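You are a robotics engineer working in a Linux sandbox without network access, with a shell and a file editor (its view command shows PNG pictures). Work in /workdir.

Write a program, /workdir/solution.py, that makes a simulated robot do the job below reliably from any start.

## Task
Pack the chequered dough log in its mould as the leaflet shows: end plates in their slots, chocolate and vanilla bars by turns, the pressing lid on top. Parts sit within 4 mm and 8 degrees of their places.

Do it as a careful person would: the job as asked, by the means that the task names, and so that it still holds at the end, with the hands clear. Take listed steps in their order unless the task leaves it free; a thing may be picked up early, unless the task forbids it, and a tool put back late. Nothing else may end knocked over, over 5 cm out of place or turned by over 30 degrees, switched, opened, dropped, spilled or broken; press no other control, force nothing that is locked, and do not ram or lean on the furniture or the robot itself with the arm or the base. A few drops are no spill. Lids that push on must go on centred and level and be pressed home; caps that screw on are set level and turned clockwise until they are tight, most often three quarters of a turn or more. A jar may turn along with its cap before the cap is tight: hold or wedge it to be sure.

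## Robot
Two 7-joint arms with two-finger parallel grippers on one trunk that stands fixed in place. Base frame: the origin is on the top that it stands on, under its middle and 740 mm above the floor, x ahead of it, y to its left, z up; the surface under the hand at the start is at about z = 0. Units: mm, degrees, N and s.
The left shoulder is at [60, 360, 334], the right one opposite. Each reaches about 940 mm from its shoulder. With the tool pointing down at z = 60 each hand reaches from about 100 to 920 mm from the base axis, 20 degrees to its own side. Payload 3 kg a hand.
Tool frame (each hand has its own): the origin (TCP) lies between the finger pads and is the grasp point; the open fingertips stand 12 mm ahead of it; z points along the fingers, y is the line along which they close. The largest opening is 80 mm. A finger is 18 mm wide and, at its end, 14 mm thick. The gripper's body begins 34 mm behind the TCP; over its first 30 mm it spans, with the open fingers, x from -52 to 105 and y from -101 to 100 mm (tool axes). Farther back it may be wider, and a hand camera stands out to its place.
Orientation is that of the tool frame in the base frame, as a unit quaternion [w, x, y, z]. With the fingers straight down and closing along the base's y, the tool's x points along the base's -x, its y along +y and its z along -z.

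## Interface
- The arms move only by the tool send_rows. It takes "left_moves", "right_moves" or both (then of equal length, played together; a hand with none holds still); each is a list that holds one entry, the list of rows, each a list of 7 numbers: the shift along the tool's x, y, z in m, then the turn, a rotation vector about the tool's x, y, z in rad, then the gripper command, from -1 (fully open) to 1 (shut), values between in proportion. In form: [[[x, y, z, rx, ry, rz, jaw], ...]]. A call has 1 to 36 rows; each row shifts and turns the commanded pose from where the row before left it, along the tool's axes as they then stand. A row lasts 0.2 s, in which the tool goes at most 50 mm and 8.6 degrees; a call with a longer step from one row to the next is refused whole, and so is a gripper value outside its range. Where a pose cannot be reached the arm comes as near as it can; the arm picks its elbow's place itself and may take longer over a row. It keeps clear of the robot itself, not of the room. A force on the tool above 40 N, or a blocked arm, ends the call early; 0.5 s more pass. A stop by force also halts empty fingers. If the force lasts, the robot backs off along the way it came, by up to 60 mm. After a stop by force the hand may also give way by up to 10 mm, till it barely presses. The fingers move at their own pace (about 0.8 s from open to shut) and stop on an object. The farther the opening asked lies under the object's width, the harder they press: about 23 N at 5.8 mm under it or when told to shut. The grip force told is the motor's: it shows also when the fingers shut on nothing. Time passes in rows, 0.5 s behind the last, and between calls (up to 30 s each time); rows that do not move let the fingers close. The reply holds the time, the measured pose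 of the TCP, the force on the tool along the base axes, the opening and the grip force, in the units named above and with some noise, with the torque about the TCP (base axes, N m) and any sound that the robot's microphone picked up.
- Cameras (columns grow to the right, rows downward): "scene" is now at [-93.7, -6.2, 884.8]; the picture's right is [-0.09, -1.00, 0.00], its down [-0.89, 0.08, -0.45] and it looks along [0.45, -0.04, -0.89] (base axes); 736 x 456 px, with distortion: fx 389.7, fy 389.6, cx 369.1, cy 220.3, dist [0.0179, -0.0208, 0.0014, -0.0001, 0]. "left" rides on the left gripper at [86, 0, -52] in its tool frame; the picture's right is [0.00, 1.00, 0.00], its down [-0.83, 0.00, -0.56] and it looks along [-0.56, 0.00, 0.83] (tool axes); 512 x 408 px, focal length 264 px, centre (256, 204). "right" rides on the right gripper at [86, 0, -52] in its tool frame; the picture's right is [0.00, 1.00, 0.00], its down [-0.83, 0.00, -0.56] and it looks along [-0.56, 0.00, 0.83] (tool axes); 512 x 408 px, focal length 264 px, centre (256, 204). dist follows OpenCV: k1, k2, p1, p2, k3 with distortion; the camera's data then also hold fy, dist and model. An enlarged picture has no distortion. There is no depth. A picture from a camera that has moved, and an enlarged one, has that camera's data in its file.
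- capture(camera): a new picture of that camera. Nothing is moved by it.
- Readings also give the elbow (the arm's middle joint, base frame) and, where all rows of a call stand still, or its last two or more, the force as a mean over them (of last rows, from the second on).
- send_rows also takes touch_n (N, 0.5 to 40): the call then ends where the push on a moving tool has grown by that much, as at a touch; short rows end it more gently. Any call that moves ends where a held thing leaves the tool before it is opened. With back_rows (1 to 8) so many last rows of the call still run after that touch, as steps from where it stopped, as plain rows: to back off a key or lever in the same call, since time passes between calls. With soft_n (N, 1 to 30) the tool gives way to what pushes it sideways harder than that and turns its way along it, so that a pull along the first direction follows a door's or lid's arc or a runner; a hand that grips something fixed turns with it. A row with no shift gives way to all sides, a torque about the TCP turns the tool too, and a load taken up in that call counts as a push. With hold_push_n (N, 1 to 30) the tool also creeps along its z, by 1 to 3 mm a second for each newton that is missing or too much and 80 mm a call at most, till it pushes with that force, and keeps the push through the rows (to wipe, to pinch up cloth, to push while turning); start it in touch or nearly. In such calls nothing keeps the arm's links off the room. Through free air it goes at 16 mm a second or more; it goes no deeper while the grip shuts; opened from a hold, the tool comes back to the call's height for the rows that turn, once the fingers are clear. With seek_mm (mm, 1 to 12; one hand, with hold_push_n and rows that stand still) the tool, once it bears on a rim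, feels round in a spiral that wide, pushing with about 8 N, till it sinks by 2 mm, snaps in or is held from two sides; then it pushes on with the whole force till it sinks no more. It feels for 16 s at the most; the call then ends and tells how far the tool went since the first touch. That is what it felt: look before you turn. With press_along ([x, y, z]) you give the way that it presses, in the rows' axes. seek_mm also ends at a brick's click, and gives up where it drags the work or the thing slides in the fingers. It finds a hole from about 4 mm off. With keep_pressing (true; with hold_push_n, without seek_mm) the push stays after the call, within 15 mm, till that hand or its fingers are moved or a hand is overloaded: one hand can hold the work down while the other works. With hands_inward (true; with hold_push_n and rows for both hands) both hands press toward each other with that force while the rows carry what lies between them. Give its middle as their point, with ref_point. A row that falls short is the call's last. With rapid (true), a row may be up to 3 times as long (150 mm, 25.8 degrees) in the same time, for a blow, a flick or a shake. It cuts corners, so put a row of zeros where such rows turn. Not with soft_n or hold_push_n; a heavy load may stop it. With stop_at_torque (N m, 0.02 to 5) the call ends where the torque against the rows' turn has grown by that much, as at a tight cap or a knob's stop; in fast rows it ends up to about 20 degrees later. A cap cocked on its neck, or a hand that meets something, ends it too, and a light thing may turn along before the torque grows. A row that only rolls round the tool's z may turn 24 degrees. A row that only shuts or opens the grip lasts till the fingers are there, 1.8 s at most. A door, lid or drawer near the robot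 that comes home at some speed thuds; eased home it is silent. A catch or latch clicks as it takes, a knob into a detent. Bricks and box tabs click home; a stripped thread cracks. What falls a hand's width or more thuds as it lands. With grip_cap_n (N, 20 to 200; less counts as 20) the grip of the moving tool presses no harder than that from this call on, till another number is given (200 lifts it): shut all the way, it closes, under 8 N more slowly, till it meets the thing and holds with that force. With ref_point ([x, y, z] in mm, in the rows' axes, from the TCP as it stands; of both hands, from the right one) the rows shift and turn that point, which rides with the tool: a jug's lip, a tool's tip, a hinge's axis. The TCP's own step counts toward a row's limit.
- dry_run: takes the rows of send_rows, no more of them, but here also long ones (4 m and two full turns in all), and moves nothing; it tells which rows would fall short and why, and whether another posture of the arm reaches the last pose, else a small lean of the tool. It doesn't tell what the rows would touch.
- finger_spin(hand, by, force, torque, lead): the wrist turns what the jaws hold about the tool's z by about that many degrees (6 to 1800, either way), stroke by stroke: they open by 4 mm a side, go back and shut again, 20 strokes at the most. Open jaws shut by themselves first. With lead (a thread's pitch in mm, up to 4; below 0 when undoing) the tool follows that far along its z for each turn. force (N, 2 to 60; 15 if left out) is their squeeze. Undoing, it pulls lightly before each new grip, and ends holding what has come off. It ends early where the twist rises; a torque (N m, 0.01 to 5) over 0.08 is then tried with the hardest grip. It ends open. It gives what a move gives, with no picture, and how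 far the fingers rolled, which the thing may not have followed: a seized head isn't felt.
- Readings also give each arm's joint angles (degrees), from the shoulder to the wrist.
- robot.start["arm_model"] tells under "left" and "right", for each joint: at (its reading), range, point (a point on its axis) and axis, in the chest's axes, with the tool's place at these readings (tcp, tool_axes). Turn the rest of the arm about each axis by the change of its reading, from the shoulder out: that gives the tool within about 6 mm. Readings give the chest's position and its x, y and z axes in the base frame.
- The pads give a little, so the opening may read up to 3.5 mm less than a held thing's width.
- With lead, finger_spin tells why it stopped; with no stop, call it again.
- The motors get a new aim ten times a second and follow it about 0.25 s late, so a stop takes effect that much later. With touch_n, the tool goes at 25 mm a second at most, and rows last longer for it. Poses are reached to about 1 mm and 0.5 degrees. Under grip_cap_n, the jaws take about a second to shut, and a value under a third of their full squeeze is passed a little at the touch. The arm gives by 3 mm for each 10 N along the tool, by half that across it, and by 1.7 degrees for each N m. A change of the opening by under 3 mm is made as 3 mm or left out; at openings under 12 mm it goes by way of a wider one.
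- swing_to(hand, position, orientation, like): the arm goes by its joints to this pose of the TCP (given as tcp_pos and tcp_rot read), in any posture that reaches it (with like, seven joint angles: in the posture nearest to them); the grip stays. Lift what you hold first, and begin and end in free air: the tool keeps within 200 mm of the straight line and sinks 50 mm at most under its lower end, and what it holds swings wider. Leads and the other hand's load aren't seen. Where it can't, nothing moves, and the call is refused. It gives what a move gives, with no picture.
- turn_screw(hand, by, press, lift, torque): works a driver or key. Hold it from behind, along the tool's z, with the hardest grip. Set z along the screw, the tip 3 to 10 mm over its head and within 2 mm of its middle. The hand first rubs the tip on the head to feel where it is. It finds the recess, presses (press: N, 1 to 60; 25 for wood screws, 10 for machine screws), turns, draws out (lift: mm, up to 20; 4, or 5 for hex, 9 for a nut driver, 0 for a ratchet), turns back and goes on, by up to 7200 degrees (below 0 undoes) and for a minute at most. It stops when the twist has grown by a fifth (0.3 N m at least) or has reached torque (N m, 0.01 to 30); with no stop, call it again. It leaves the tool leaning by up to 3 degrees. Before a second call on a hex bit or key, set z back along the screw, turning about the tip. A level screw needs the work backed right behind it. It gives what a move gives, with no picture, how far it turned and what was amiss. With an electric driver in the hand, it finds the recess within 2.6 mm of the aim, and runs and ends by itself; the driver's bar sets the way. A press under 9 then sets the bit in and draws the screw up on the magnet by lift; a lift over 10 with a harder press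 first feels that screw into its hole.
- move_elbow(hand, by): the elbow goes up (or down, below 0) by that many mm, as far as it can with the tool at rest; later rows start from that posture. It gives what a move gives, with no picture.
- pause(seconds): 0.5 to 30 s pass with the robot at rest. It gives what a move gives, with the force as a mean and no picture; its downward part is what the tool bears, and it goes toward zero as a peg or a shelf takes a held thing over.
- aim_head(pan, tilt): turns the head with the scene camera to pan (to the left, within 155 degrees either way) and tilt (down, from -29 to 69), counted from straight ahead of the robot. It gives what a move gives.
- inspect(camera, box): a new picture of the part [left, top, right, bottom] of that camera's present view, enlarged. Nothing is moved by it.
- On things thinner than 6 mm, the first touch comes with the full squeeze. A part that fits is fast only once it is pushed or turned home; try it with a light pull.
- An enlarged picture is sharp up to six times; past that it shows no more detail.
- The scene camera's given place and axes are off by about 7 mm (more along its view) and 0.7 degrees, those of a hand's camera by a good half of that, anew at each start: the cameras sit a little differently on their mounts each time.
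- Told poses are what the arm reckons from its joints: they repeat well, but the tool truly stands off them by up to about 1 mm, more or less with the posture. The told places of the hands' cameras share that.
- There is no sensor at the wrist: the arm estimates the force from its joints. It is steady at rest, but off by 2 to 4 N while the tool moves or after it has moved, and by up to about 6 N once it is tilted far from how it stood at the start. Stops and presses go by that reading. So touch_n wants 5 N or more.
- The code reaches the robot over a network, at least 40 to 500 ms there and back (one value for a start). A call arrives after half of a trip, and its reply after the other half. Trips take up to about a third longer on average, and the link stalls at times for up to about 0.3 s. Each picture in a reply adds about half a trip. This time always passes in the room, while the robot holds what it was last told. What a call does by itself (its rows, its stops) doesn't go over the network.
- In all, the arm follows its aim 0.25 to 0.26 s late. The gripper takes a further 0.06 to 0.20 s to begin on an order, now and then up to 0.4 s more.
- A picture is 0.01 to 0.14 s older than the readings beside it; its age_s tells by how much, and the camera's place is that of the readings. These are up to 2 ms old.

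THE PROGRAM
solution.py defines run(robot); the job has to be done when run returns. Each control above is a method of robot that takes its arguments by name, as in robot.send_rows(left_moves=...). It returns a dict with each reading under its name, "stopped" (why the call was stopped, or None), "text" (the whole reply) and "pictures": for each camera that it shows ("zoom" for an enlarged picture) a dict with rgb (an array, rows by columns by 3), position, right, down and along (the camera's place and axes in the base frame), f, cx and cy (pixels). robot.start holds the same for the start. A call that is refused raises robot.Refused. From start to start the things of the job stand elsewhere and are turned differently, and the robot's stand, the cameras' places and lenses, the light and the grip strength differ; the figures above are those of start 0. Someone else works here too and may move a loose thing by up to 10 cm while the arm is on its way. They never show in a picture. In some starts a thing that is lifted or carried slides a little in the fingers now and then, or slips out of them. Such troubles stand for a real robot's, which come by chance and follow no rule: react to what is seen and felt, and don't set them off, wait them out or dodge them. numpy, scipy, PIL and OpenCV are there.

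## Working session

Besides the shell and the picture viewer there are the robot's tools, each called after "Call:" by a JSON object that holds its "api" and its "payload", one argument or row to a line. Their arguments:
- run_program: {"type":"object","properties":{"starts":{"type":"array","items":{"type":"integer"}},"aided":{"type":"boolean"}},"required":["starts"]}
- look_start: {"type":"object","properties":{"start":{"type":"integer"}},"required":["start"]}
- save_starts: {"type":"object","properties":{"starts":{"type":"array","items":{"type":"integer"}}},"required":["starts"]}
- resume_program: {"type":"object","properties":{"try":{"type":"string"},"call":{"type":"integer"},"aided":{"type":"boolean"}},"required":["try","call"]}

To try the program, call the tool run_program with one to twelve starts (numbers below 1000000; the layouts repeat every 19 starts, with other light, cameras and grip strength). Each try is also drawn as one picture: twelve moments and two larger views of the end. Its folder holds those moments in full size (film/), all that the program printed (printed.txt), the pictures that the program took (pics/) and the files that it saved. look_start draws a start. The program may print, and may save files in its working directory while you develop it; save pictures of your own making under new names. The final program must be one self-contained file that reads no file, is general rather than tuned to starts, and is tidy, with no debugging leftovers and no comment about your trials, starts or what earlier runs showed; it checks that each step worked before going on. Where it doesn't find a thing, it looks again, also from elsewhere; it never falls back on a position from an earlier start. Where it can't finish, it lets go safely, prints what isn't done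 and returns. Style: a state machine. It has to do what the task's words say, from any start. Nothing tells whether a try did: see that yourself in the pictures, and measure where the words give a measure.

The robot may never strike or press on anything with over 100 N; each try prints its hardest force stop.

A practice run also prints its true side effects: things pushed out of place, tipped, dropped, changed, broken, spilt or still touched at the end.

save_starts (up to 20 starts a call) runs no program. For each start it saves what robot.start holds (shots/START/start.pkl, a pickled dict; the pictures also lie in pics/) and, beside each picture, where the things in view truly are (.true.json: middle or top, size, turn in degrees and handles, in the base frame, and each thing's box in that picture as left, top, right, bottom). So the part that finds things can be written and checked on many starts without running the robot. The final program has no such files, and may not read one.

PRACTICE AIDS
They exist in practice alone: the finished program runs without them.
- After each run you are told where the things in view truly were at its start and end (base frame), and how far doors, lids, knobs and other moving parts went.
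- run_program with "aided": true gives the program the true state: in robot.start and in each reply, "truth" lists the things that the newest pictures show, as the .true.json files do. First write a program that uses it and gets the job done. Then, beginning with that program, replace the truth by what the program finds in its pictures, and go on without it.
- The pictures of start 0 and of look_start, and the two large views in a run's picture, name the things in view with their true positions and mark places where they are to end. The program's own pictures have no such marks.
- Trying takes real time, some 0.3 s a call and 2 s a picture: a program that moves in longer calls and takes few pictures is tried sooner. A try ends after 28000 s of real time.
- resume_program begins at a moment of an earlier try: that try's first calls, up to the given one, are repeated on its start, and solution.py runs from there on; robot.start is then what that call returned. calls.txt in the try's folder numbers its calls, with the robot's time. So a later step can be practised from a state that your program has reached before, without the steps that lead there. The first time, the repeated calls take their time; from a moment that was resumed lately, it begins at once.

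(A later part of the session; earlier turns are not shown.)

View /workdir/dev/m0.png

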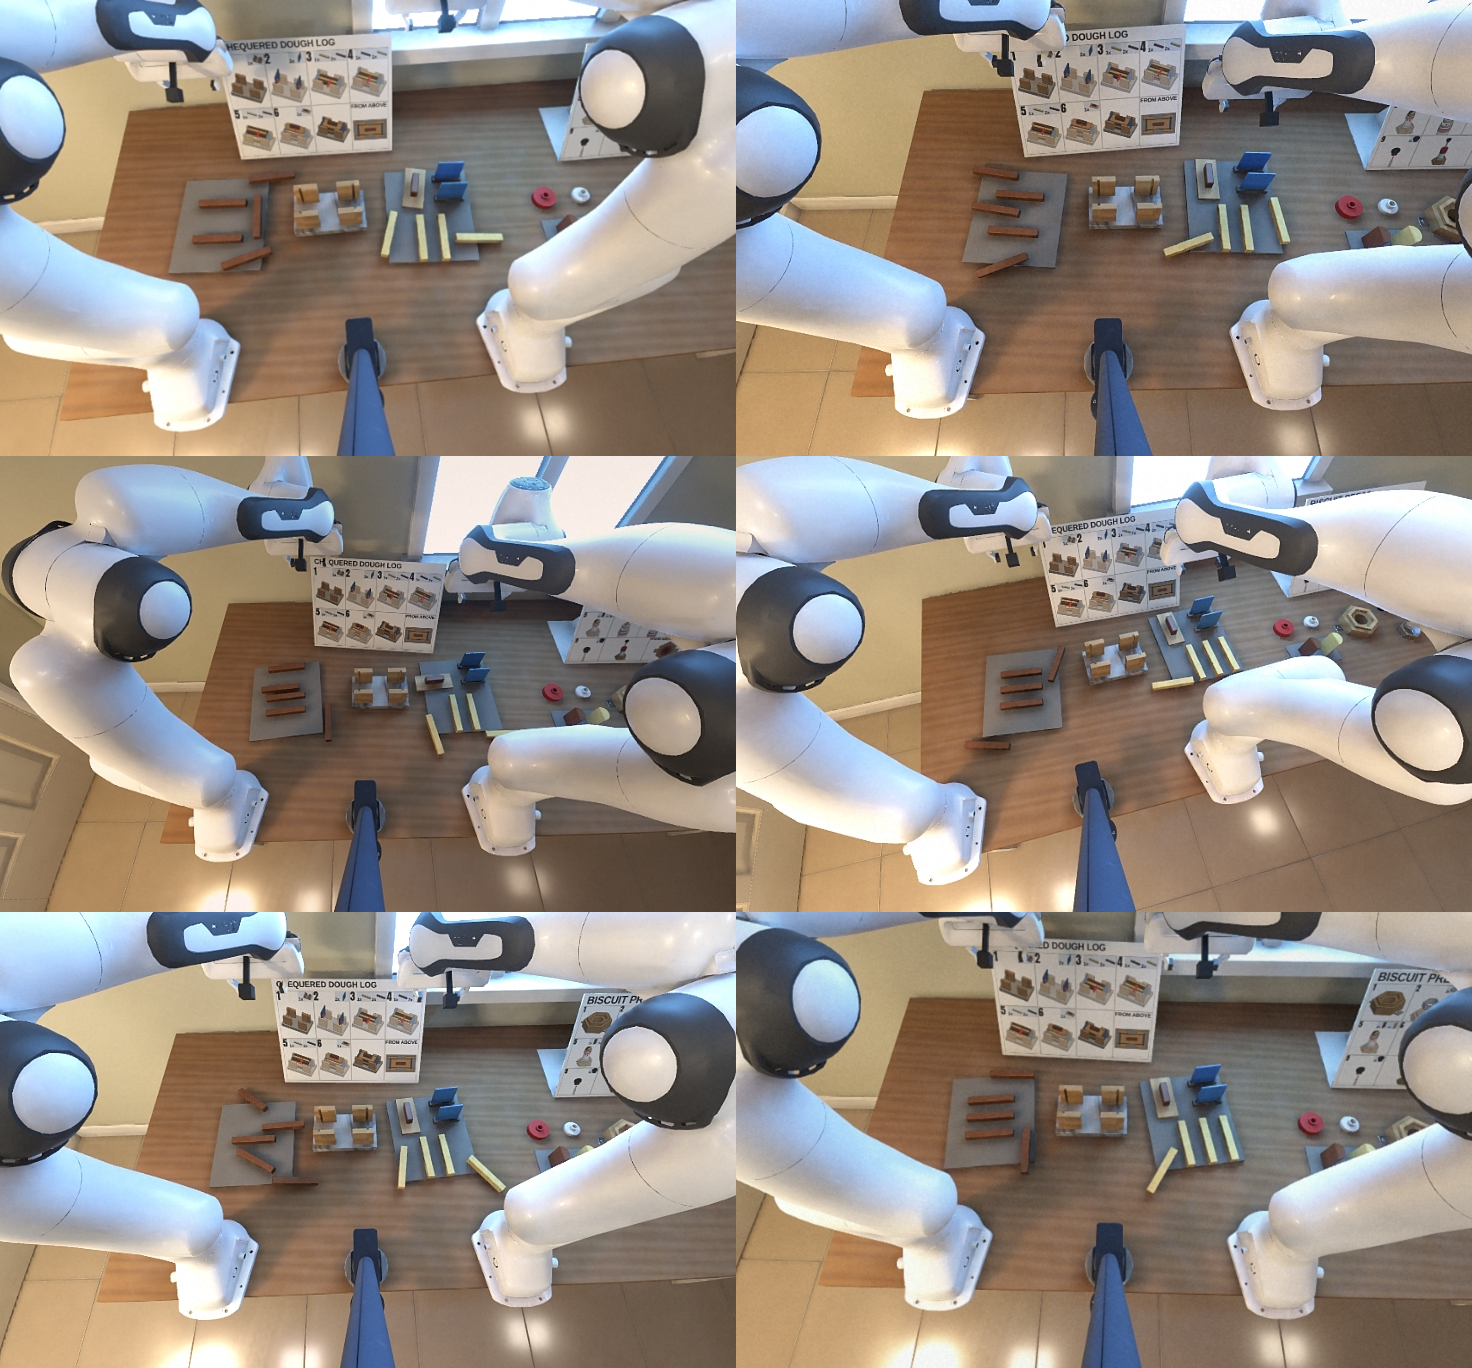

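View /workdir/dev/m1.png

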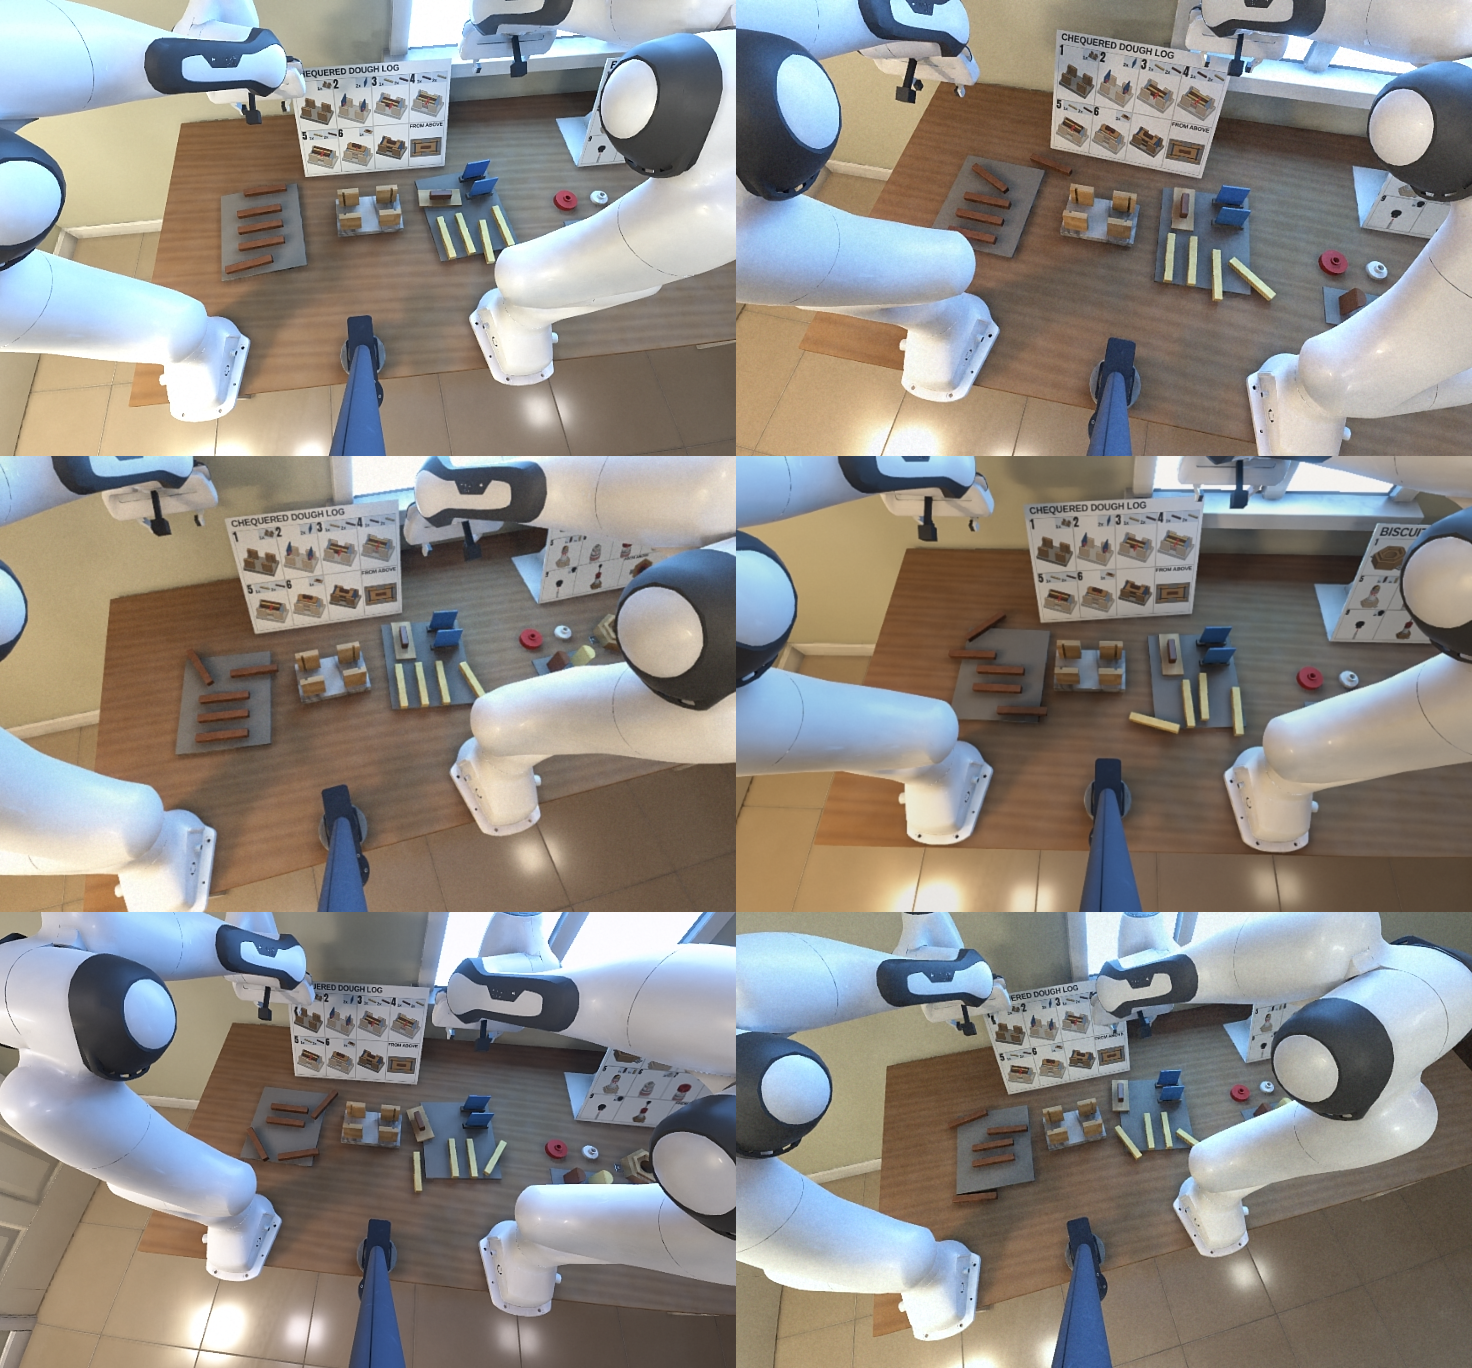

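View /workdir/dev/m2.png

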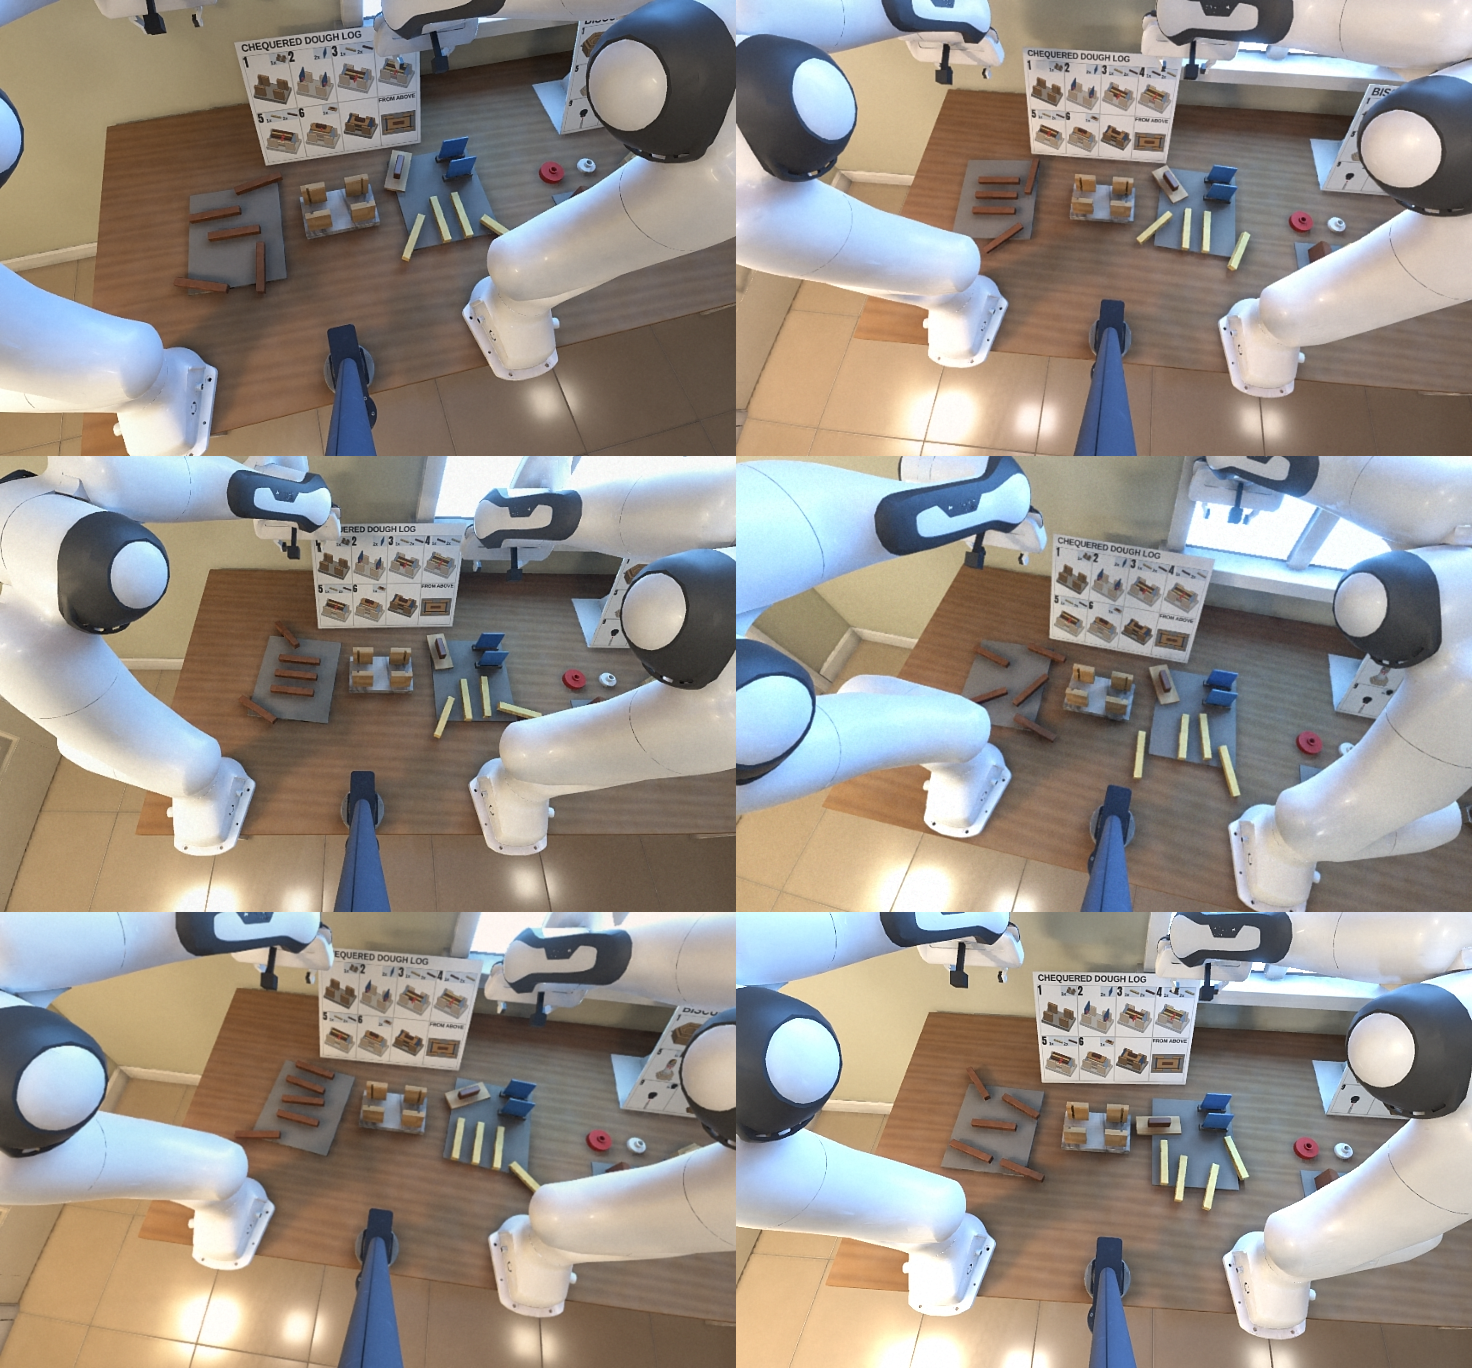

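```bash
cd /workdir; cat > solution.py <<'EOF'
import numpy as np, cv2
from scipy.spatial.transform import Rotation as Rot

def save(name, pic):
    cv2.imwrite(name + '.png', pic['rgb'][:, :, ::-1])
    print(name, pic['rgb'].shape, {k: v for k, v in pic.items() if k != 'rgb'})

def run(robot):
    r = robot.capture(camera='scene')
    print(r['text'])
    print(r.keys())
    for i, box in enumerate([(220, 30, 395, 162), (222, 45, 310, 105), (305, 45, 395, 105), (228, 100, 315, 162), (305, 100, 395, 162), (280, 170, 380, 245), (375, 155, 485, 225)]):
        r = robot.inspect(camera='scene', box=list(box))
        save('z%d' % i, r['pictures']['zoom'])
    print(r['text'])
    print(robot.start.get('truth'))
EOF
```

```text
(no output)
```

Call:
{"api": "run_program", "payload": {
  "starts": [0],
  "aided": true
}}

```text
start 0: the program ran to its end; ended at 1 s after 8 calls; force stops 0; side effects: none; picture: runs/003_start0/film.png
truly, at the start (base frame, mm): chocolate dough bar middle [262.0, 254.0, 19.0], turned -74.0 degrees; vanilla dough bar middle [292.0, -94.0, 19.0], turned -18.0 degrees; chocolate dough bar middle [319.0, 328.0, 19.0], turned -94.0 degrees; vanilla dough bar middle [274.0, -172.0, 19.0], turned -4.0 degrees; chocolate dough bar middle [372.0, 232.0, 19.0], turned -180.0 degrees; vanilla dough bar middle [271.0, -226.0, 19.0], turned -4.0 degrees; chocolate dough bar middle [419.0, 321.0, 19.0], turned -94.0 degrees; vanilla dough bar middle [259.0, -312.0, 19.0], turned 88.0 degrees; chocolate dough bar middle [488.0, 198.0, 18.0], turned 99.0 degrees; end plate middle [379.0, -261.0, 51.0], turned -94.0 degrees; end plate middle [439.0, -265.0, 51.0], turned -94.0 degrees; pressing lid middle [418.0, -175.0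, 28.0], turned 167.0 degrees; leaflet middle [656.0, 74.0, 133.0], turned -91.0 degrees; dough bar board middle [369.0, 324.0, 5.0], turned -94.0 degrees; log mould middle [370.0, 50.0, 43.0], turned -90.0 degrees; mould parts board middle [342.0, -203.0, 12.0], turned -94.0 degrees
truly, at the end (base frame, mm): chocolate dough bar middle [262.0, 254.0, 19.0], turned -74.0 degrees; vanilla dough bar middle [292.0, -94.0, 19.0], turned -18.0 degrees; chocolate dough bar middle [319.0, 328.0, 19.0], turned -94.0 degrees; vanilla dough bar middle [274.0, -172.0, 19.0], turned -4.0 degrees; chocolate dough bar middle [372.0, 232.0, 19.0], turned -180.0 degrees; vanilla dough bar middle [271.0, -226.0, 19.0], turned -4.0 degrees; chocolate dough bar middle [419.0, 321.0, 19.0], turned -94.0 degrees; vanilla dough bar middle [259.0, -312.0, 19.0], turned 88.0 degrees; chocolate dough bar middle [488.0, 198.0, 18.0], turned 99.0 degrees; end plate middle [379.0, -261.0, 51.0], turned -94.0 degrees; end plate middle [439.0, -265.0, 51.0], turned -94.0 degrees; pressing lid middle [418.0, -175.0, 28.0], turned 167.0 degrees; leaflet middle [656.0, 74.0, 133.0], turned -91.0 degrees; dough bar board middle [369.0, 324.0, 5.0], turned -94.0 degrees; log mould middle [370.0, 50.0, 43.0], turned -90.0 degrees; mould parts board middle [342.0, -203.0, 12.0], turned -94.0 degrees
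, -0.9957,  0.    ]), 'down': array([-0.8904,  0.0832, -0.4476]), 'along': array([ 0.4456, -0.0416, -0.8942]), 'f': 2527.4, 'cx': -26.7, 'cy': 423.7, 'age_s': 0.038}
6.49 times; it has an f, cx and cy of its own
[{'name': 'chocolate dough bar', 'centre': [262.0, 254.0, 19.0], 'size': [120.0, 18.0, 18.0], 'yaw': -74.0, 'tilt': 0, 'foot_top_z': [10.0, 28.0]}, {'name': 'vanilla dough bar', 'centre': [292.0, -94.0, 19.0], 'size': [120.0, 18.0, 18.0], 'yaw': -18.0, 'tilt': 0, 'foot_top_z': [10.0, 28.0]}, {'name': 'chocolate dough bar', 'centre': [319.0, 328.0, 19.0], 'size': [120.0, 18.0, 18.0], 'yaw': -94.0, 'tilt': 0, 'foot_top_z': [10.0, 28.0]}, {'name': 'vanilla dough bar', 'centre': [274.0, -172.0, 19.0], 'size': [120.0, 18.0, 18.0], 'yaw': -4.0, 'tilt': 0, 'foot_top_z': [10.0, 28.0]}, {'name': 'chocolate dough bar', 'centre': [372.0, 232.0, 19.0], 'size': [120.0, 18.0, 18.0], 'yaw': -180.0, 'tilt': 0, 'foot_top_z': [10.0, 28.0]}, {'name': 'vanilla dough bar', 'centre': [271.0, -226.0, 19.0], 'size': [120.0, 18.0, 18.0], 'yaw': -4.0, 'tilt': 0, 'foot_top_z': [10.0, 28.0]}, {'name': 'chocolate dough bar', 'centre': [419.0, 321.0, 19.0], 'size': [120.0, 18.0, 18.0], 'yaw': -94.0, 'tilt': 0, 'foot_top_z': [10.0, 28.0]}, {'name': 'vanilla dough bar', 'centre': [259.0, -312.0, 19.0], 'size': [120.0, 18.0, 18.0], 'yaw': 88.0, 'tilt': 9, 'foot_top_z': [0.0, 37.0]}, {'name': 'chocolate dough bar', 'centre': [488.0, 198.0, 18.0], 'size': [120.0, 18.0, 18.0], 'yaw': 99.0, 'tilt': 9, 'foot_top_z': [0.0, 36.0]}, {'name': 'end plate', 'centre': [379.0, -261.0, 51.0], 'size': [65.0, 5.0, 82.0], 'yaw': -94.0, 'tilt': 0, 'foot_top_z': [10.0, 92.0]}, {'name': 'end plate', 'centre': [439.0, -265.0, 51.0], 'size': [65.0, 5.0, 82.0], 'yaw': -94.0, 'tilt': 0, 'foot_top_z': [10.0, 92.0]}, {'name':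 'pressing lid', 'centre': [418.0, -175.0, 28.0], 'size': [120.0, 54.0, 36.0], 'yaw': 167.0, 'tilt': 0, 'foot_top_z': [10.0, 46.0]}, {'name': 'leaflet', 'centre': [656.0, 74.0, 133.0], 'size': [420.0, 193.0, 265.0], 'yaw': -91.0, 'tilt': 0, 'foot_top_z': [0.0, 265.0]}, {'name': 'dough bar board', 'centre': [369.0, 324.0, 5.0], 'size': [220.0, 260.0, 10.0], 'yaw': -94.0, 'tilt': 0, 'foot_top_z': [0.0, 10.0]}, {'name': 'log mould', 'centre': [370.0, 50.0, 43.0], 'size': [180.0, 110.0, 86.0], 'yaw': -90.0, 'tilt': 0, 'foot_top_z': [0.0, 86.0]}, {'name': 'mould parts board', 'centre': [342.0, -203.0, 12.0], 'size': [220.0, 260.0, 24.0], 'yaw': -94.0, 'tilt': 0, 'foot_top_z': [0.0, 24.0]}]
```

```bash
cd /workdir; ls -R runs/003_start0; cat runs/003_start0/calls.txt; head -c 3000 runs/003_start0/printed.txt
```

```text
runs/003_start0:
calls.txt
film
film.png
pics
printed.txt
solution.py
z0.png
z1.png
z2.png
z3.png
z4.png
z5.png
z6.png

runs/003_start0/film:
00_0s.png
01_0s.png
02_0s.png
03_0s.png
04_0s.png
05_0s.png
06_0s.png
07_0s.png
08_0s.png
09_1s.png
10_1s.png
11_1s.png

runs/003_start0/pics:
000_left.json
000_left.png
000_right.json
000_right.png
000_scene.json
000_scene.png
001_scene.json
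001_scene.png
002_zoom.json
002_zoom.png
003_zoom.json
003_zoom.png
004_zoom.json
004_zoom.png
005_zoom.json
005_zoom.png
006_zoom.json
006_zoom.png
007_zoom.json
007_zoom.png
008_zoom.json
008_zoom.png
1 0.1 s capture
2 0.2 s inspect
3 0.3 s inspect
4 0.4 s inspect
5 0.7 s inspect
6 0.8 s inspect
7 0.9 s inspect
8 1.1 s inspect
taken
dict_keys(['stopped', 'text', 'taken', 'truth', 'pictures'])
z0 (454, 736, 3) {'position': array([-93.7,  -6.2, 884.8]), 'right': array([-0.093 , -0.9957,  0.    ]), 'down': array([-0.8904,  0.0832, -0.4476]), 'along': array([ 0.4456, -0.0416, -0.8942]), 'f': 1342.7, 'cx': 579.6, 'cy': 655.1, 'age_s': 0.031}
z1 (454, 736, 3) {'position': array([-93.7,  -6.2, 884.8]), 'right': array([-0.093 , -0.9957,  0.    ]), 'down': array([-0.8904,  0.0832, -0.4476]), 'along': array([ 0.4456, -0.0416, -0.8942]), 'f': 2953.3, 'cx': 1147.8, 'cy': 1327.3, 'age_s': 0.051}
z2 (454, 736, 3) {'position': array([-93.7,  -6.2, 884.8]), 'right': array([-0.093 , -0.9957,  0.    ]), 'down': array([-0.8904,  0.0832, -0.4476]), 'along': array([ 0.4456, -0.0416, -0.8942]), 'f': 2953.3, 'cx': 512.5, 'cy': 1328.0, 'age_s': 0.028}
z3 (454, 736, 3) {'position': array([-93.7,  -6.2, 884.8]), 'right': array([-0.093 , -0.9957,  0.    ]), 'down': array([-0.8904,  0.0832, -0.4476]), 'along': array([ 0.4456, -0.0416, -0.8942]), 'f': 2857.0, 'cx': 1082.2, 'cy': 881.5, 'age_s': 0.033}
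z4 (454, 736, 3) {'position': array([-93.7,  -6.2, 884.8]), 'right': array([-0.093 , -0.9957,  0.    ]), 'down': array([-0.8904,  0.0832, -0.4476]), 'along': array([ 0.4456, -0.0416, -0.8942]), 'f': 2857.0, 'cx': 507.7, 'cy': 882.1, 'age_s': 0.053}
z5 (454, 736, 3) {'position': array([-93.7,  -6.2, 884.8]), 'right': array([-0.093 , -0.9957,  0.    ]), 'down': array([-0.8904,  0.0832, -0.4476]), 'along': array([ 0.4456, -0.0416, -0.8942]), 'f': 2360.0, 'cx': 604.5, 'cy': 304.9, 'age_s': 0.041}
z6 (454, 736, 3) {'position': array([-93.7,  -6.2, 884.8]), 'right': array([-0.093 , -0.9957,  0.    ]), 'down': array([-0.8904,  0.0832, -0.4476]), 'along': array([ 0.4456, -0.0416, -0.8942]), 'f': 2527.4, 'cx': -26.7, 'cy': 423.7, 'age_s': 0.038}
6.49 times; it has an f, cx and cy of its own
[{'name': 'chocolate dough bar', 'centre': [262.0, 254.0, 19.0], 'size': [120.0, 18.0, 18.0], 'yaw': -74.0, 'tilt': 0, 'foot_top_z': [10.0, 28.0]}, {'name': 'vanilla dough bar', 'centre': [292.0, -94.0, 19.0], 'size': [120.0, 18.0, 18.0], 'yaw': -18.0, 'tilt': 0, 'foot_top_z': [10.0, 28.0]}, {'name': 'chocolate dough bar', 'centre': [319.0, 328.0, 19.0], 'size': [120.0, 18.0, 18.0], 'yaw': -94.0, 'tilt': 0, 'foot_top_z': [10.0, 28.0]}, {'name': 'vanilla dough bar', 'centre': [274.0, -172.0, 19.0], 'size': [120.0, 18.0, 18.0], 'yaw': -4.0, 'tilt': 0, 'foot_top_z': [10.0, 28.0]}, {'name': 'chocolate dough bar', 'centre': [372.0, 232.0, 19.0], 'size': [120.0, 18.0, 18.0], 'yaw': -180.0, 'tilt': 0, 'foot_top_z': [10.0, 28.0]}, {'name': 'vanilla dough bar', 'centre': [271.0, -226.0, 19.0], 'size': [120.0, 18.0, 18.0], 'yaw': -4.0, 'tilt': 0, 'foot_top_z': [10.0, 28.0]}, {'name': 'chocolate dough bar', 'centre': [419.0, 321.0, 19.0], 'size': [120.0, 18.0, 18.0], 'yaw': -94.0, 'tilt': 0, 'foot_top_z':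 [10.0, 28.0]}, {'name': 'vanilla dough bar', 'centre': [259.0, -312.0, 19.0], 'size': [120.0, 18.0, 18.0], 'yaw': 88.0, 'tilt': 9,
```

View /workdir/runs/003_start0/film.png

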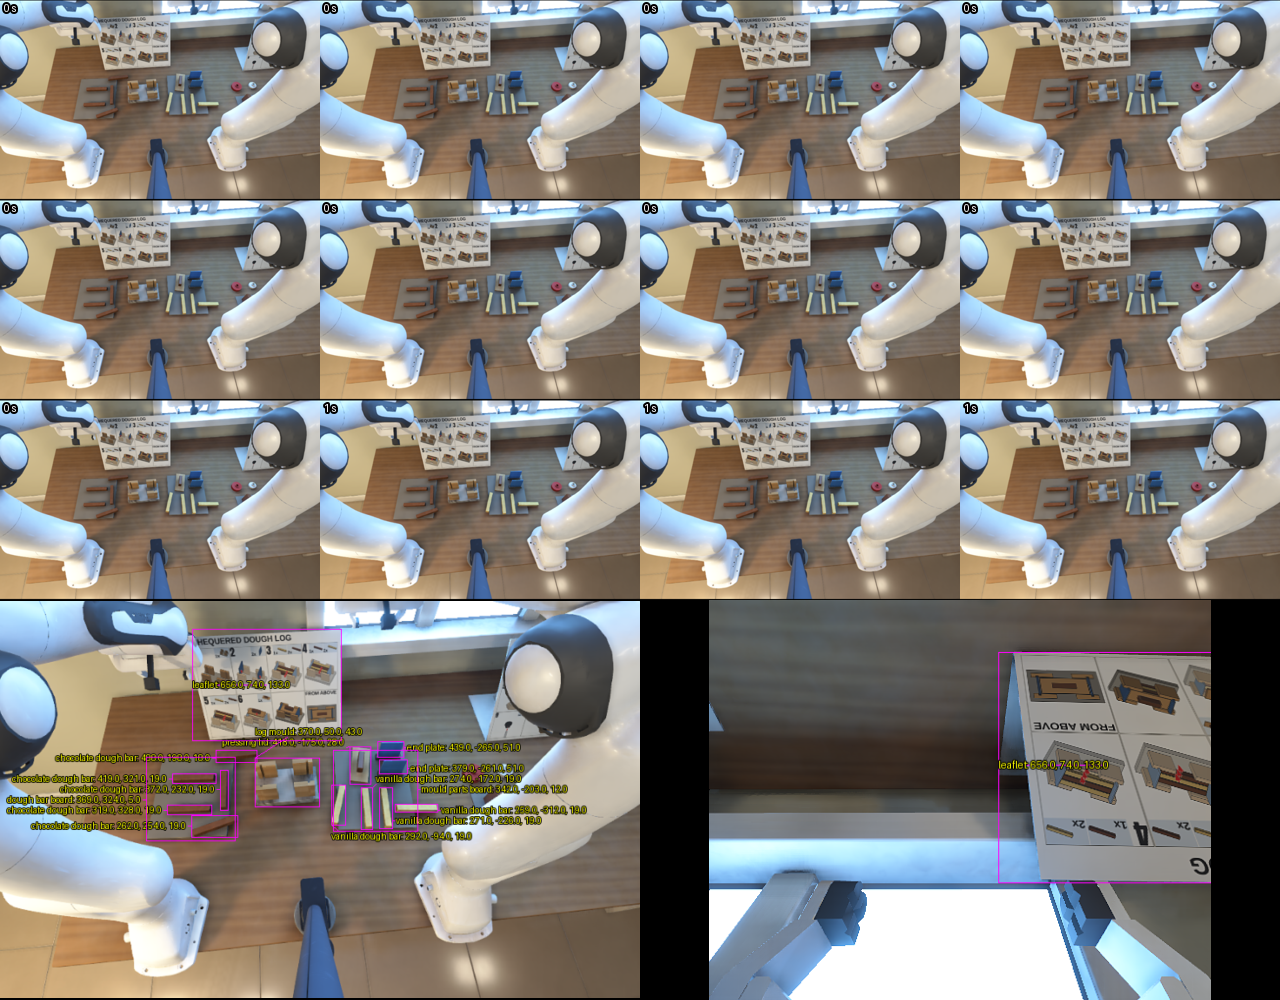

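```bash
cd /workdir/runs/003_start0; python3 -c "
import cv2,numpy as np
z=[cv2.imread(f'z{i}.png') for i in range(7)]
cv2.imwrite('/workdir/dev/a.png',np.vstack([np.hstack(z[1:3]),np.hstack(z[3:5])]))
cv2.imwrite('/workdir/dev/b.png',np.hstack(z[5:7]))
"
```

```text
(no output)
```

View /workdir/dev/a.png

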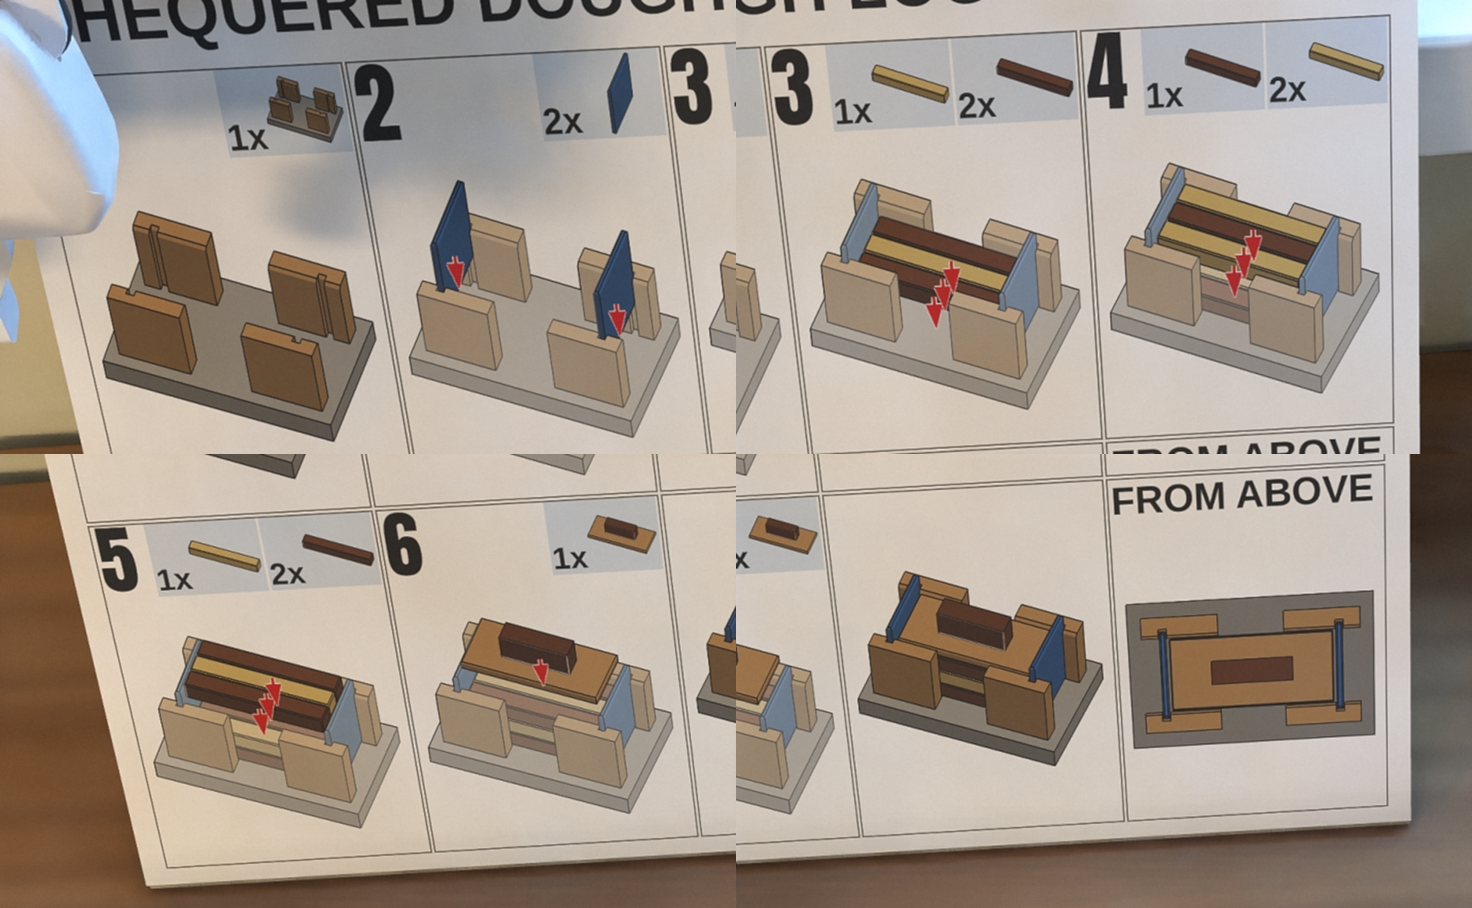

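View /workdir/dev/b.png

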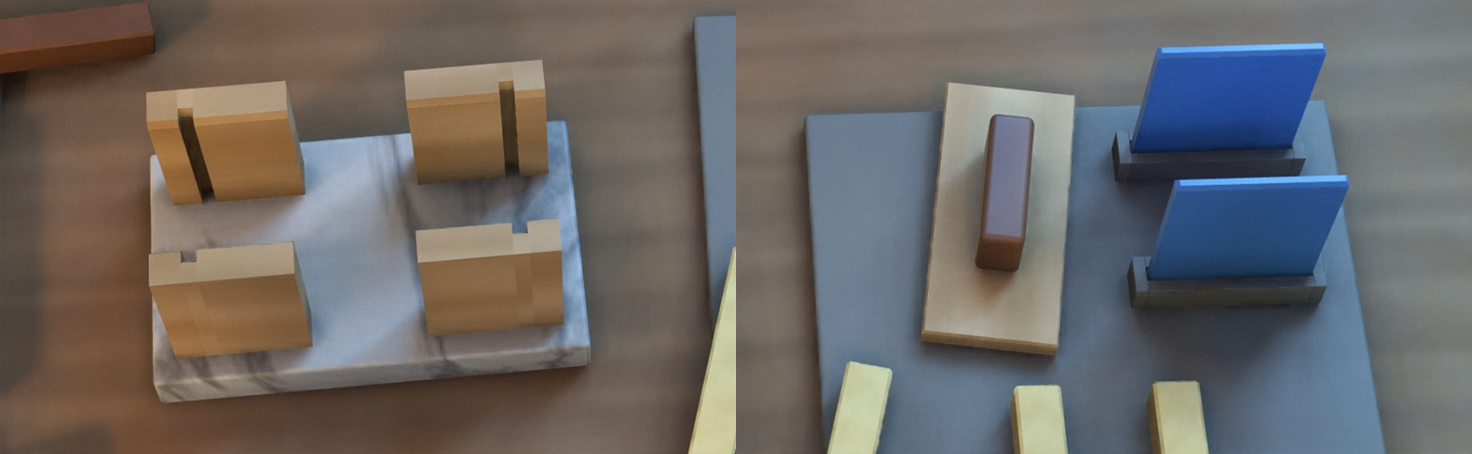

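```bash
cd /workdir; cat > dev/lib0.py <<'EOF'
import numpy as np, cv2, pickle
from scipy.spatial.transform import Rotation as Rot

def save(name, pic):
    cv2.imwrite(name + '.png', pic['rgb'][:, :, ::-1])

def down(yaw, pitch=0, roll=0):
    return Rot.from_euler('z', yaw, degrees=True).as_matrix() @ np.diag([-1., 1, -1]) @ Rot.from_euler('y', pitch, degrees=True).as_matrix() @ Rot.from_euler('x', roll, degrees=True).as_matrix()

class Bot:
    def __init__(s, robot):
        s.r = robot; s.last = robot.start; s.jaw = {'left': -1., 'right': -1.}; s.log = []
    def pose(s, h):
        q = s.last[h + '_tcp_rot']
        return np.array(s.last[h + '_tcp_pos'], float), Rot.from_quat([q[1], q[2], q[3], q[0]]).as_matrix()
    def rows(s, h, way, step=40, turn=8, hold=0):
        p, R = s.pose(h); rows = []
        for p1, R1 in way:
            p1 = np.array(p1, float); R1 = R if R1 is None else R1
            rv = Rot.from_matrix(R.T @ R1).as_rotvec()
            n = int(max(1, np.ceil(np.linalg.norm(p1 - p) / step), np.ceil(np.degrees(np.linalg.norm(rv)) / turn)))
            d = (p1 - p) / n
            for i in range(n):
                rows.append([*(R.T @ d / 1000), *(rv / n), s.jaw[h]])
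                R = R @ Rot.from_rotvec(rv / n).as_matrix()
            p = p1
        rows += [[0] * 6 + [s.jaw[h]]] * hold
        return [[float(v) for v in r] for r in rows]
    def go(s, h, *way, step=40, turn=8, hold=0, **kw):
        rows = s.rows(h, way, step, turn, hold)
        for i in range(0, len(rows), 36):
            s.last = s.r.send_rows(**{h + '_moves': [rows[i:i + 36]]}, **kw)
            if s.last['stopped']: break
        p, R = s.pose(h); L = s.last
        print('go', h, np.round(way[-1][0], 1), '->', p, 'F', L[h + '_wrist_force'], 'M', L[h + '_moment'], 'w', L[h + '_grip_width'], L[h + '_grasp_force'], 'q', L[h + '_joint angles'], 'STOP ' + str(L['stopped']) if L['stopped'] else '')
        return s.last
    def grip(s, h, w, n=1, **kw):
        s.jaw[h] = float(np.clip(1 - w / 40, -1, 1))
        s.last = L = s.r.send_rows(**{h + '_moves': [[[0] * 6 + [s.jaw[h]]] * n]}, **kw)
        print('grip', h, w, '->', L[h + '_grip_width'], L[h + '_grasp_force'], 'F', L[h + '_wrist_force'], L['stopped'])
    def shot(s, name, cam, box=None):
        r = s.r.capture(camera=cam) if box is None else s.r.inspect(camera=cam, box=[float(b) for b in box])
        pic = r['pictures']['zoom' if box is not None else cam]
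        s.log.append(dict(name=name, cam=cam, pic=pic, left=s.pose('left'), right=s.pose('right'), truth=r.get('truth'), w=(s.last['left_grip_width'], s.last['right_grip_width'])))
        save(name, pic)
        return pic
    def dump(s):
        pickle.dump(s.log, open('log.pkl', 'wb'))
    def truth(s, name):
        return [t for t in s.r.capture(camera='scene')['truth'] if name in t['name']]

def proj(pic, P):
    d = np.asarray(P, float) - pic['position']
    z = d @ pic['along']
    return np.stack([pic['cx'] + pic['f'] * (d @ pic['right']) / z, pic['cy'] + pic['f'] * (d @ pic['down']) / z], -1)
EOF
cat > dev/e1.py <<'EOF'
def run(robot):
    b = Bot(robot)
    r = b.go('left', ([450, 320, 300], down(0)))
    print(r['text']); print(r.keys(), r['pictures'].keys() if 'pictures' in r else None)
    b.go('right', ([450, -250, 358], down(0)))
    # mould from the right hand
    for i, (p, R) in enumerate([([370, 50, 160], down(0)), ([370, 50, 160], down(90)), ([370, 130, 200], down(90, -30)), ([440, 50, 200], down(0, -30))][:2]):
        b.go('right', (p, R), hold=1)
        b.shot('m%d' % i, 'right')
        b.shot('mz%d' % i, 'right', (128, 0, 384, 204))
    b.go('right', ([370, -200, 300], down(90)))
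    # left hand seen from the right hand
    b.go('left', ([370, 150, 250], down(0)))
    b.go('right', ([370, -150, 250], down(90, -50)), hold=1)
    b.shot('g0', 'right')
    b.go('right', ([370, -150, 250], down(90, -40)), hold=1)
    b.shot('g1', 'right')
    b.dump()
EOF
python3 - <<'EOF'
exec(open('/workdir/dev/lib0.py').read())
for p in (-50,0,50):
    R=down(90,p); print(p, 'cam along',R@np.array([-.56,0,.83]),'z',R[:,2])
EOF
```

```text
-50 cam along [ 2.21107121e-16  9.95777949e-01 -1.04528828e-01] z [ 1.70096036e-16  7.66044443e-01 -6.42787610e-01]
0 cam along [ 1.24344979e-16  5.60000000e-01 -8.30000000e-01] z [ 0.  0. -1.]
50 cam along [-6.12522980e-17 -2.75855826e-01 -9.62498604e-01] z [-1.70096036e-16 -7.66044443e-01 -6.42787610e-01]
```

```bash
cd /workdir; cat > dev/e1.py <<'EOF'
def box_at(pic, P, half):
    u = proj(pic, P); return (u[0]-half, u[1]-half*0.8, u[0]+half, u[1]+half*0.8)
def run(robot):
    b = Bot(robot)
    r = b.go('left', ([450, 320, 300], down(0)))
    print(r['text']); print(r.keys(), r['pictures'].keys() if 'pictures' in r else None)
    b.go('right', ([450, -250, 358], down(0)))
    for i, (p, R) in enumerate([([370, 50, 160], down(0)), ([370, 50, 160], down(90)), ([370, 130, 170], down(90, 30))]):
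        b.go('right', (p, R), hold=1)
        pic = b.shot('m%d' % i, 'right')
        b.shot('mz%d' % i, 'right', box_at(pic, [370, 50, 60], 170))
    b.go('right', ([370, -200, 300], down(90)))
    b.go('left', ([370, 150, 230], down(0)))
    b.go('right', ([370, -130, 250], down(90, -55)), hold=1)
    pic = b.shot('g0', 'right')
    b.shot('g1', 'right', box_at(pic, [340, 150, 270], 80))
    b.grip('left', 24)
    b.go('left', ([370, 150, 230], down(-90)), hold=1)
    b.shot('g2', 'right', box_at(pic, [370, 150, 270], 80))
    b.shot('g3', 'right', box_at(pic, [370, 150, 240], 40))
    b.shot('g4', 'left')
    b.dump()
EOF
cat dev/lib0.py dev/e1.py > solution.py
```

```text
(no output)
```

Call:
{"api": "run_program", "payload": {
  "starts": [0],
  "aided": true
}}

```text
start 0: the program ran to its end; ended at 23 s after 21 calls; force stops 0; side effects: none; picture: runs/004_start0/film.png
truly, at the start (base frame, mm): chocolate dough bar middle [262.0, 254.0, 19.0], turned -74.0 degrees; vanilla dough bar middle [292.0, -94.0, 19.0], turned -18.0 degrees; chocolate dough bar middle [319.0, 328.0, 19.0], turned -94.0 degrees; vanilla dough bar middle [274.0, -172.0, 19.0], turned -4.0 degrees; chocolate dough bar middle [372.0, 232.0, 19.0], turned -180.0 degrees; vanilla dough bar middle [271.0, -226.0, 19.0], turned -4.0 degrees; chocolate dough bar middle [419.0, 321.0, 19.0], turned -94.0 degrees; vanilla dough bar middle [259.0, -312.0, 19.0], turned 88.0 degrees; chocolate dough bar middle [488.0, 198.0, 18.0], turned 99.0 degrees; end plate middle [379.0, -261.0, 51.0], turned -94.0 degrees; end plate middle [439.0, -265.0, 51.0], turned -94.0 degrees; pressing lid middle [418.0, -175.0, 28.0], turned 167.0 degrees; leaflet middle [656.0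, 74.0, 133.0], turned -91.0 degrees; dough bar board middle [369.0, 324.0, 5.0], turned -94.0 degrees; log mould middle [370.0, 50.0, 43.0], turned -90.0 degrees; mould parts board middle [342.0, -203.0, 12.0], turned -94.0 degrees
truly, at the end (base frame, mm): chocolate dough bar middle [262.0, 254.0, 19.0], turned -74.0 degrees; vanilla dough bar middle [292.0, -94.0, 19.0], turned -18.0 degrees; chocolate dough bar middle [319.0, 328.0, 19.0], turned -94.0 degrees; vanilla dough bar middle [274.0, -172.0, 19.0], turned -4.0 degrees; chocolate dough bar middle [372.0, 232.0, 19.0], turned -180.0 degrees; vanilla dough bar middle [271.0, -226.0, 19.0], turned -4.0 degrees; chocolate dough bar middle [419.0, 321.0, 19.0], turned -94.0 degrees; vanilla dough bar middle [259.0, -312.0, 19.0], turned 88.0 degrees; chocolate dough bar middle [488.0, 198.0, 18.0], turned 99.0 degrees; end plate middle [379.0, -261.0, 51.0], turned -94.0 degrees; end plate middle [439.0, -265.0, 51.0], turned -94.0 degrees; pressing lid middle [418.0, -175.0, 28.0], turned 167.0 degrees; log mould middle [370.0, 50.0, 43.0], turned -90.0 degrees; mould parts board middle [342.0, -203.0, 12.0], turned -94.0 degrees; dough bar board middle [369.0, 324.0, 5.0], turned -94.0 degrees; leaflet middle [656.0, 74.0, 133.0], turned -91.0 degrees
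, 5.8] 
clock: 1.4
left_tcp_pos: [449.7, 320.3, 299.8]
left_tcp_rot: [0.002, -0.002, 1.0, -0.001]
left_wrist_force: [1.2, -0.1, -1.2]
left_moment: [-0.29, 0.26, 0.2]
left_grip_width: 80.0
left_grasp_force: 0.1
left_joint angles: [5.4, -25.3, 0.4, 149.7, 0.3, 55.5, 5.8]
left_elbow: [0.1, 365.0, 655.0]
right_tcp_pos: [609.9, -205.5, 358.3]
right_tcp_rot: [0.001, -0.001, 1.0, 0.0]
right_wrist_force: [-0.5, 1.1, 0.1]
right_moment: [-0.05, -0.04, -0.01]
right_grip_width: 80.0
right_grasp_force: 0.1
right_joint angles: [10.7, 2.9, 5.0, 111.0, -0.4, 66.0, 15.9]
right_elbow: [155.0, -334.8, 645.0]
left joints allow a turn about the tool's z of: [260.0, -160.0]
chest position: [-0.1, -0.1, 334.1]
chest axes: [[1.0, 0.0001, 0.0], [-0.0001, 1.0, 0.0], [0.0, 0.0, 1.0]]
head pan, tilt: [-5.3, 63.4]
dict_keys(['stopped', 'text', 'clock', 'left_tcp_pos', 'left_tcp_rot', 'left_wrist_force', 'left_moment', 'left_grip_width', 'left_grasp_force', 'left_joint angles', 'left_elbow', 'right_tcp_pos', 'right_tcp_rot', 'right_wrist_force', 'right_moment', 'right_grip_width', 'right_grasp_force', 'right_joint angles', 'right_elbow', "left joints allow a turn about the tool's z of", 'chest position', 'chest axes', 'head pan, tilt', 'truth', 'pictures']) dict_keys([])
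go right [ 450 -250  358] -> [ 449.6 -250.2  358. ] F [2.7, -0.5, 0.5] M [0.06, 0.29, 0.0] w 80.0 0.0 q [10.9, -26.5, 4.4, 141.7, 2.1, 64.5, 13.9] 
go right [370  50 160] -> [369.2  49.5 159.6] F [0.0, -1.9, 0.1] M [0.24, 0.1, -0.08] w 80.0 0.0 q [25.5, 11.2, 27.0, 134.3, -8.5, 36.4, 59.2] 
go right [370  50 160] -> [371.1  50.2 159.9] F [-2.4, -1.0, -1.3] M [0.06, -0.23, 0.03] w 80.0 0.0 q [14.3, 12.7, 37.9, 134.2, -12.9, 36.2, -28.1] 
go right [370 130 170] -> [369.8 130.1 171. ] F [-2.7, -0.1, -1.2] M [-0.18, -0.26, 0.13] w 80.0 0.1 q [36.8, 35.9, 30.8, 94.7, -28.9, 84.4, -12.0] 
go right [ 370 -200  300] -> [ 371.  -200.1  299.2] F [-1.4, 0.2, -3.2] M [-0.08, 0.01, -0.05] w 80.0 0.0 q [15.6, -34.3, 11.2, 156.1, 7.9, 57.9, -69.6] 
go left [370 150 230] -> [369.6 150.2 230.2] F [0.3, -2.0, -2.0] M [-0.1, 0.16, -0.1] w 80.0 0.1 q [17.5, -22.3, 17.8, 157.6, 9.1, 44.3, 27.3] 
go right [ 370 -130  250] -> [ 370.4 -129.9  249.9] F [-0.3, 0.1, -2.9] M [0.08, 0.01, -0.19] w 80.0 0.1 q [45.5, -25.9, -23.6, 164.3, 73.7, 41.3, -127.2] 
grip left 24 -> 24.4 0.1 F [0.0, -2.2, -2.1] None
go left [370 150 230] -> [369.9 150.2 229.4] F [1.2, -1.9, -1.4] M [-0.08, 0.1, 0.12] w 24.4 0.1 q [32.1, -21.4, 2.1, 157.9, 1.0, 43.3, -56.7]
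```

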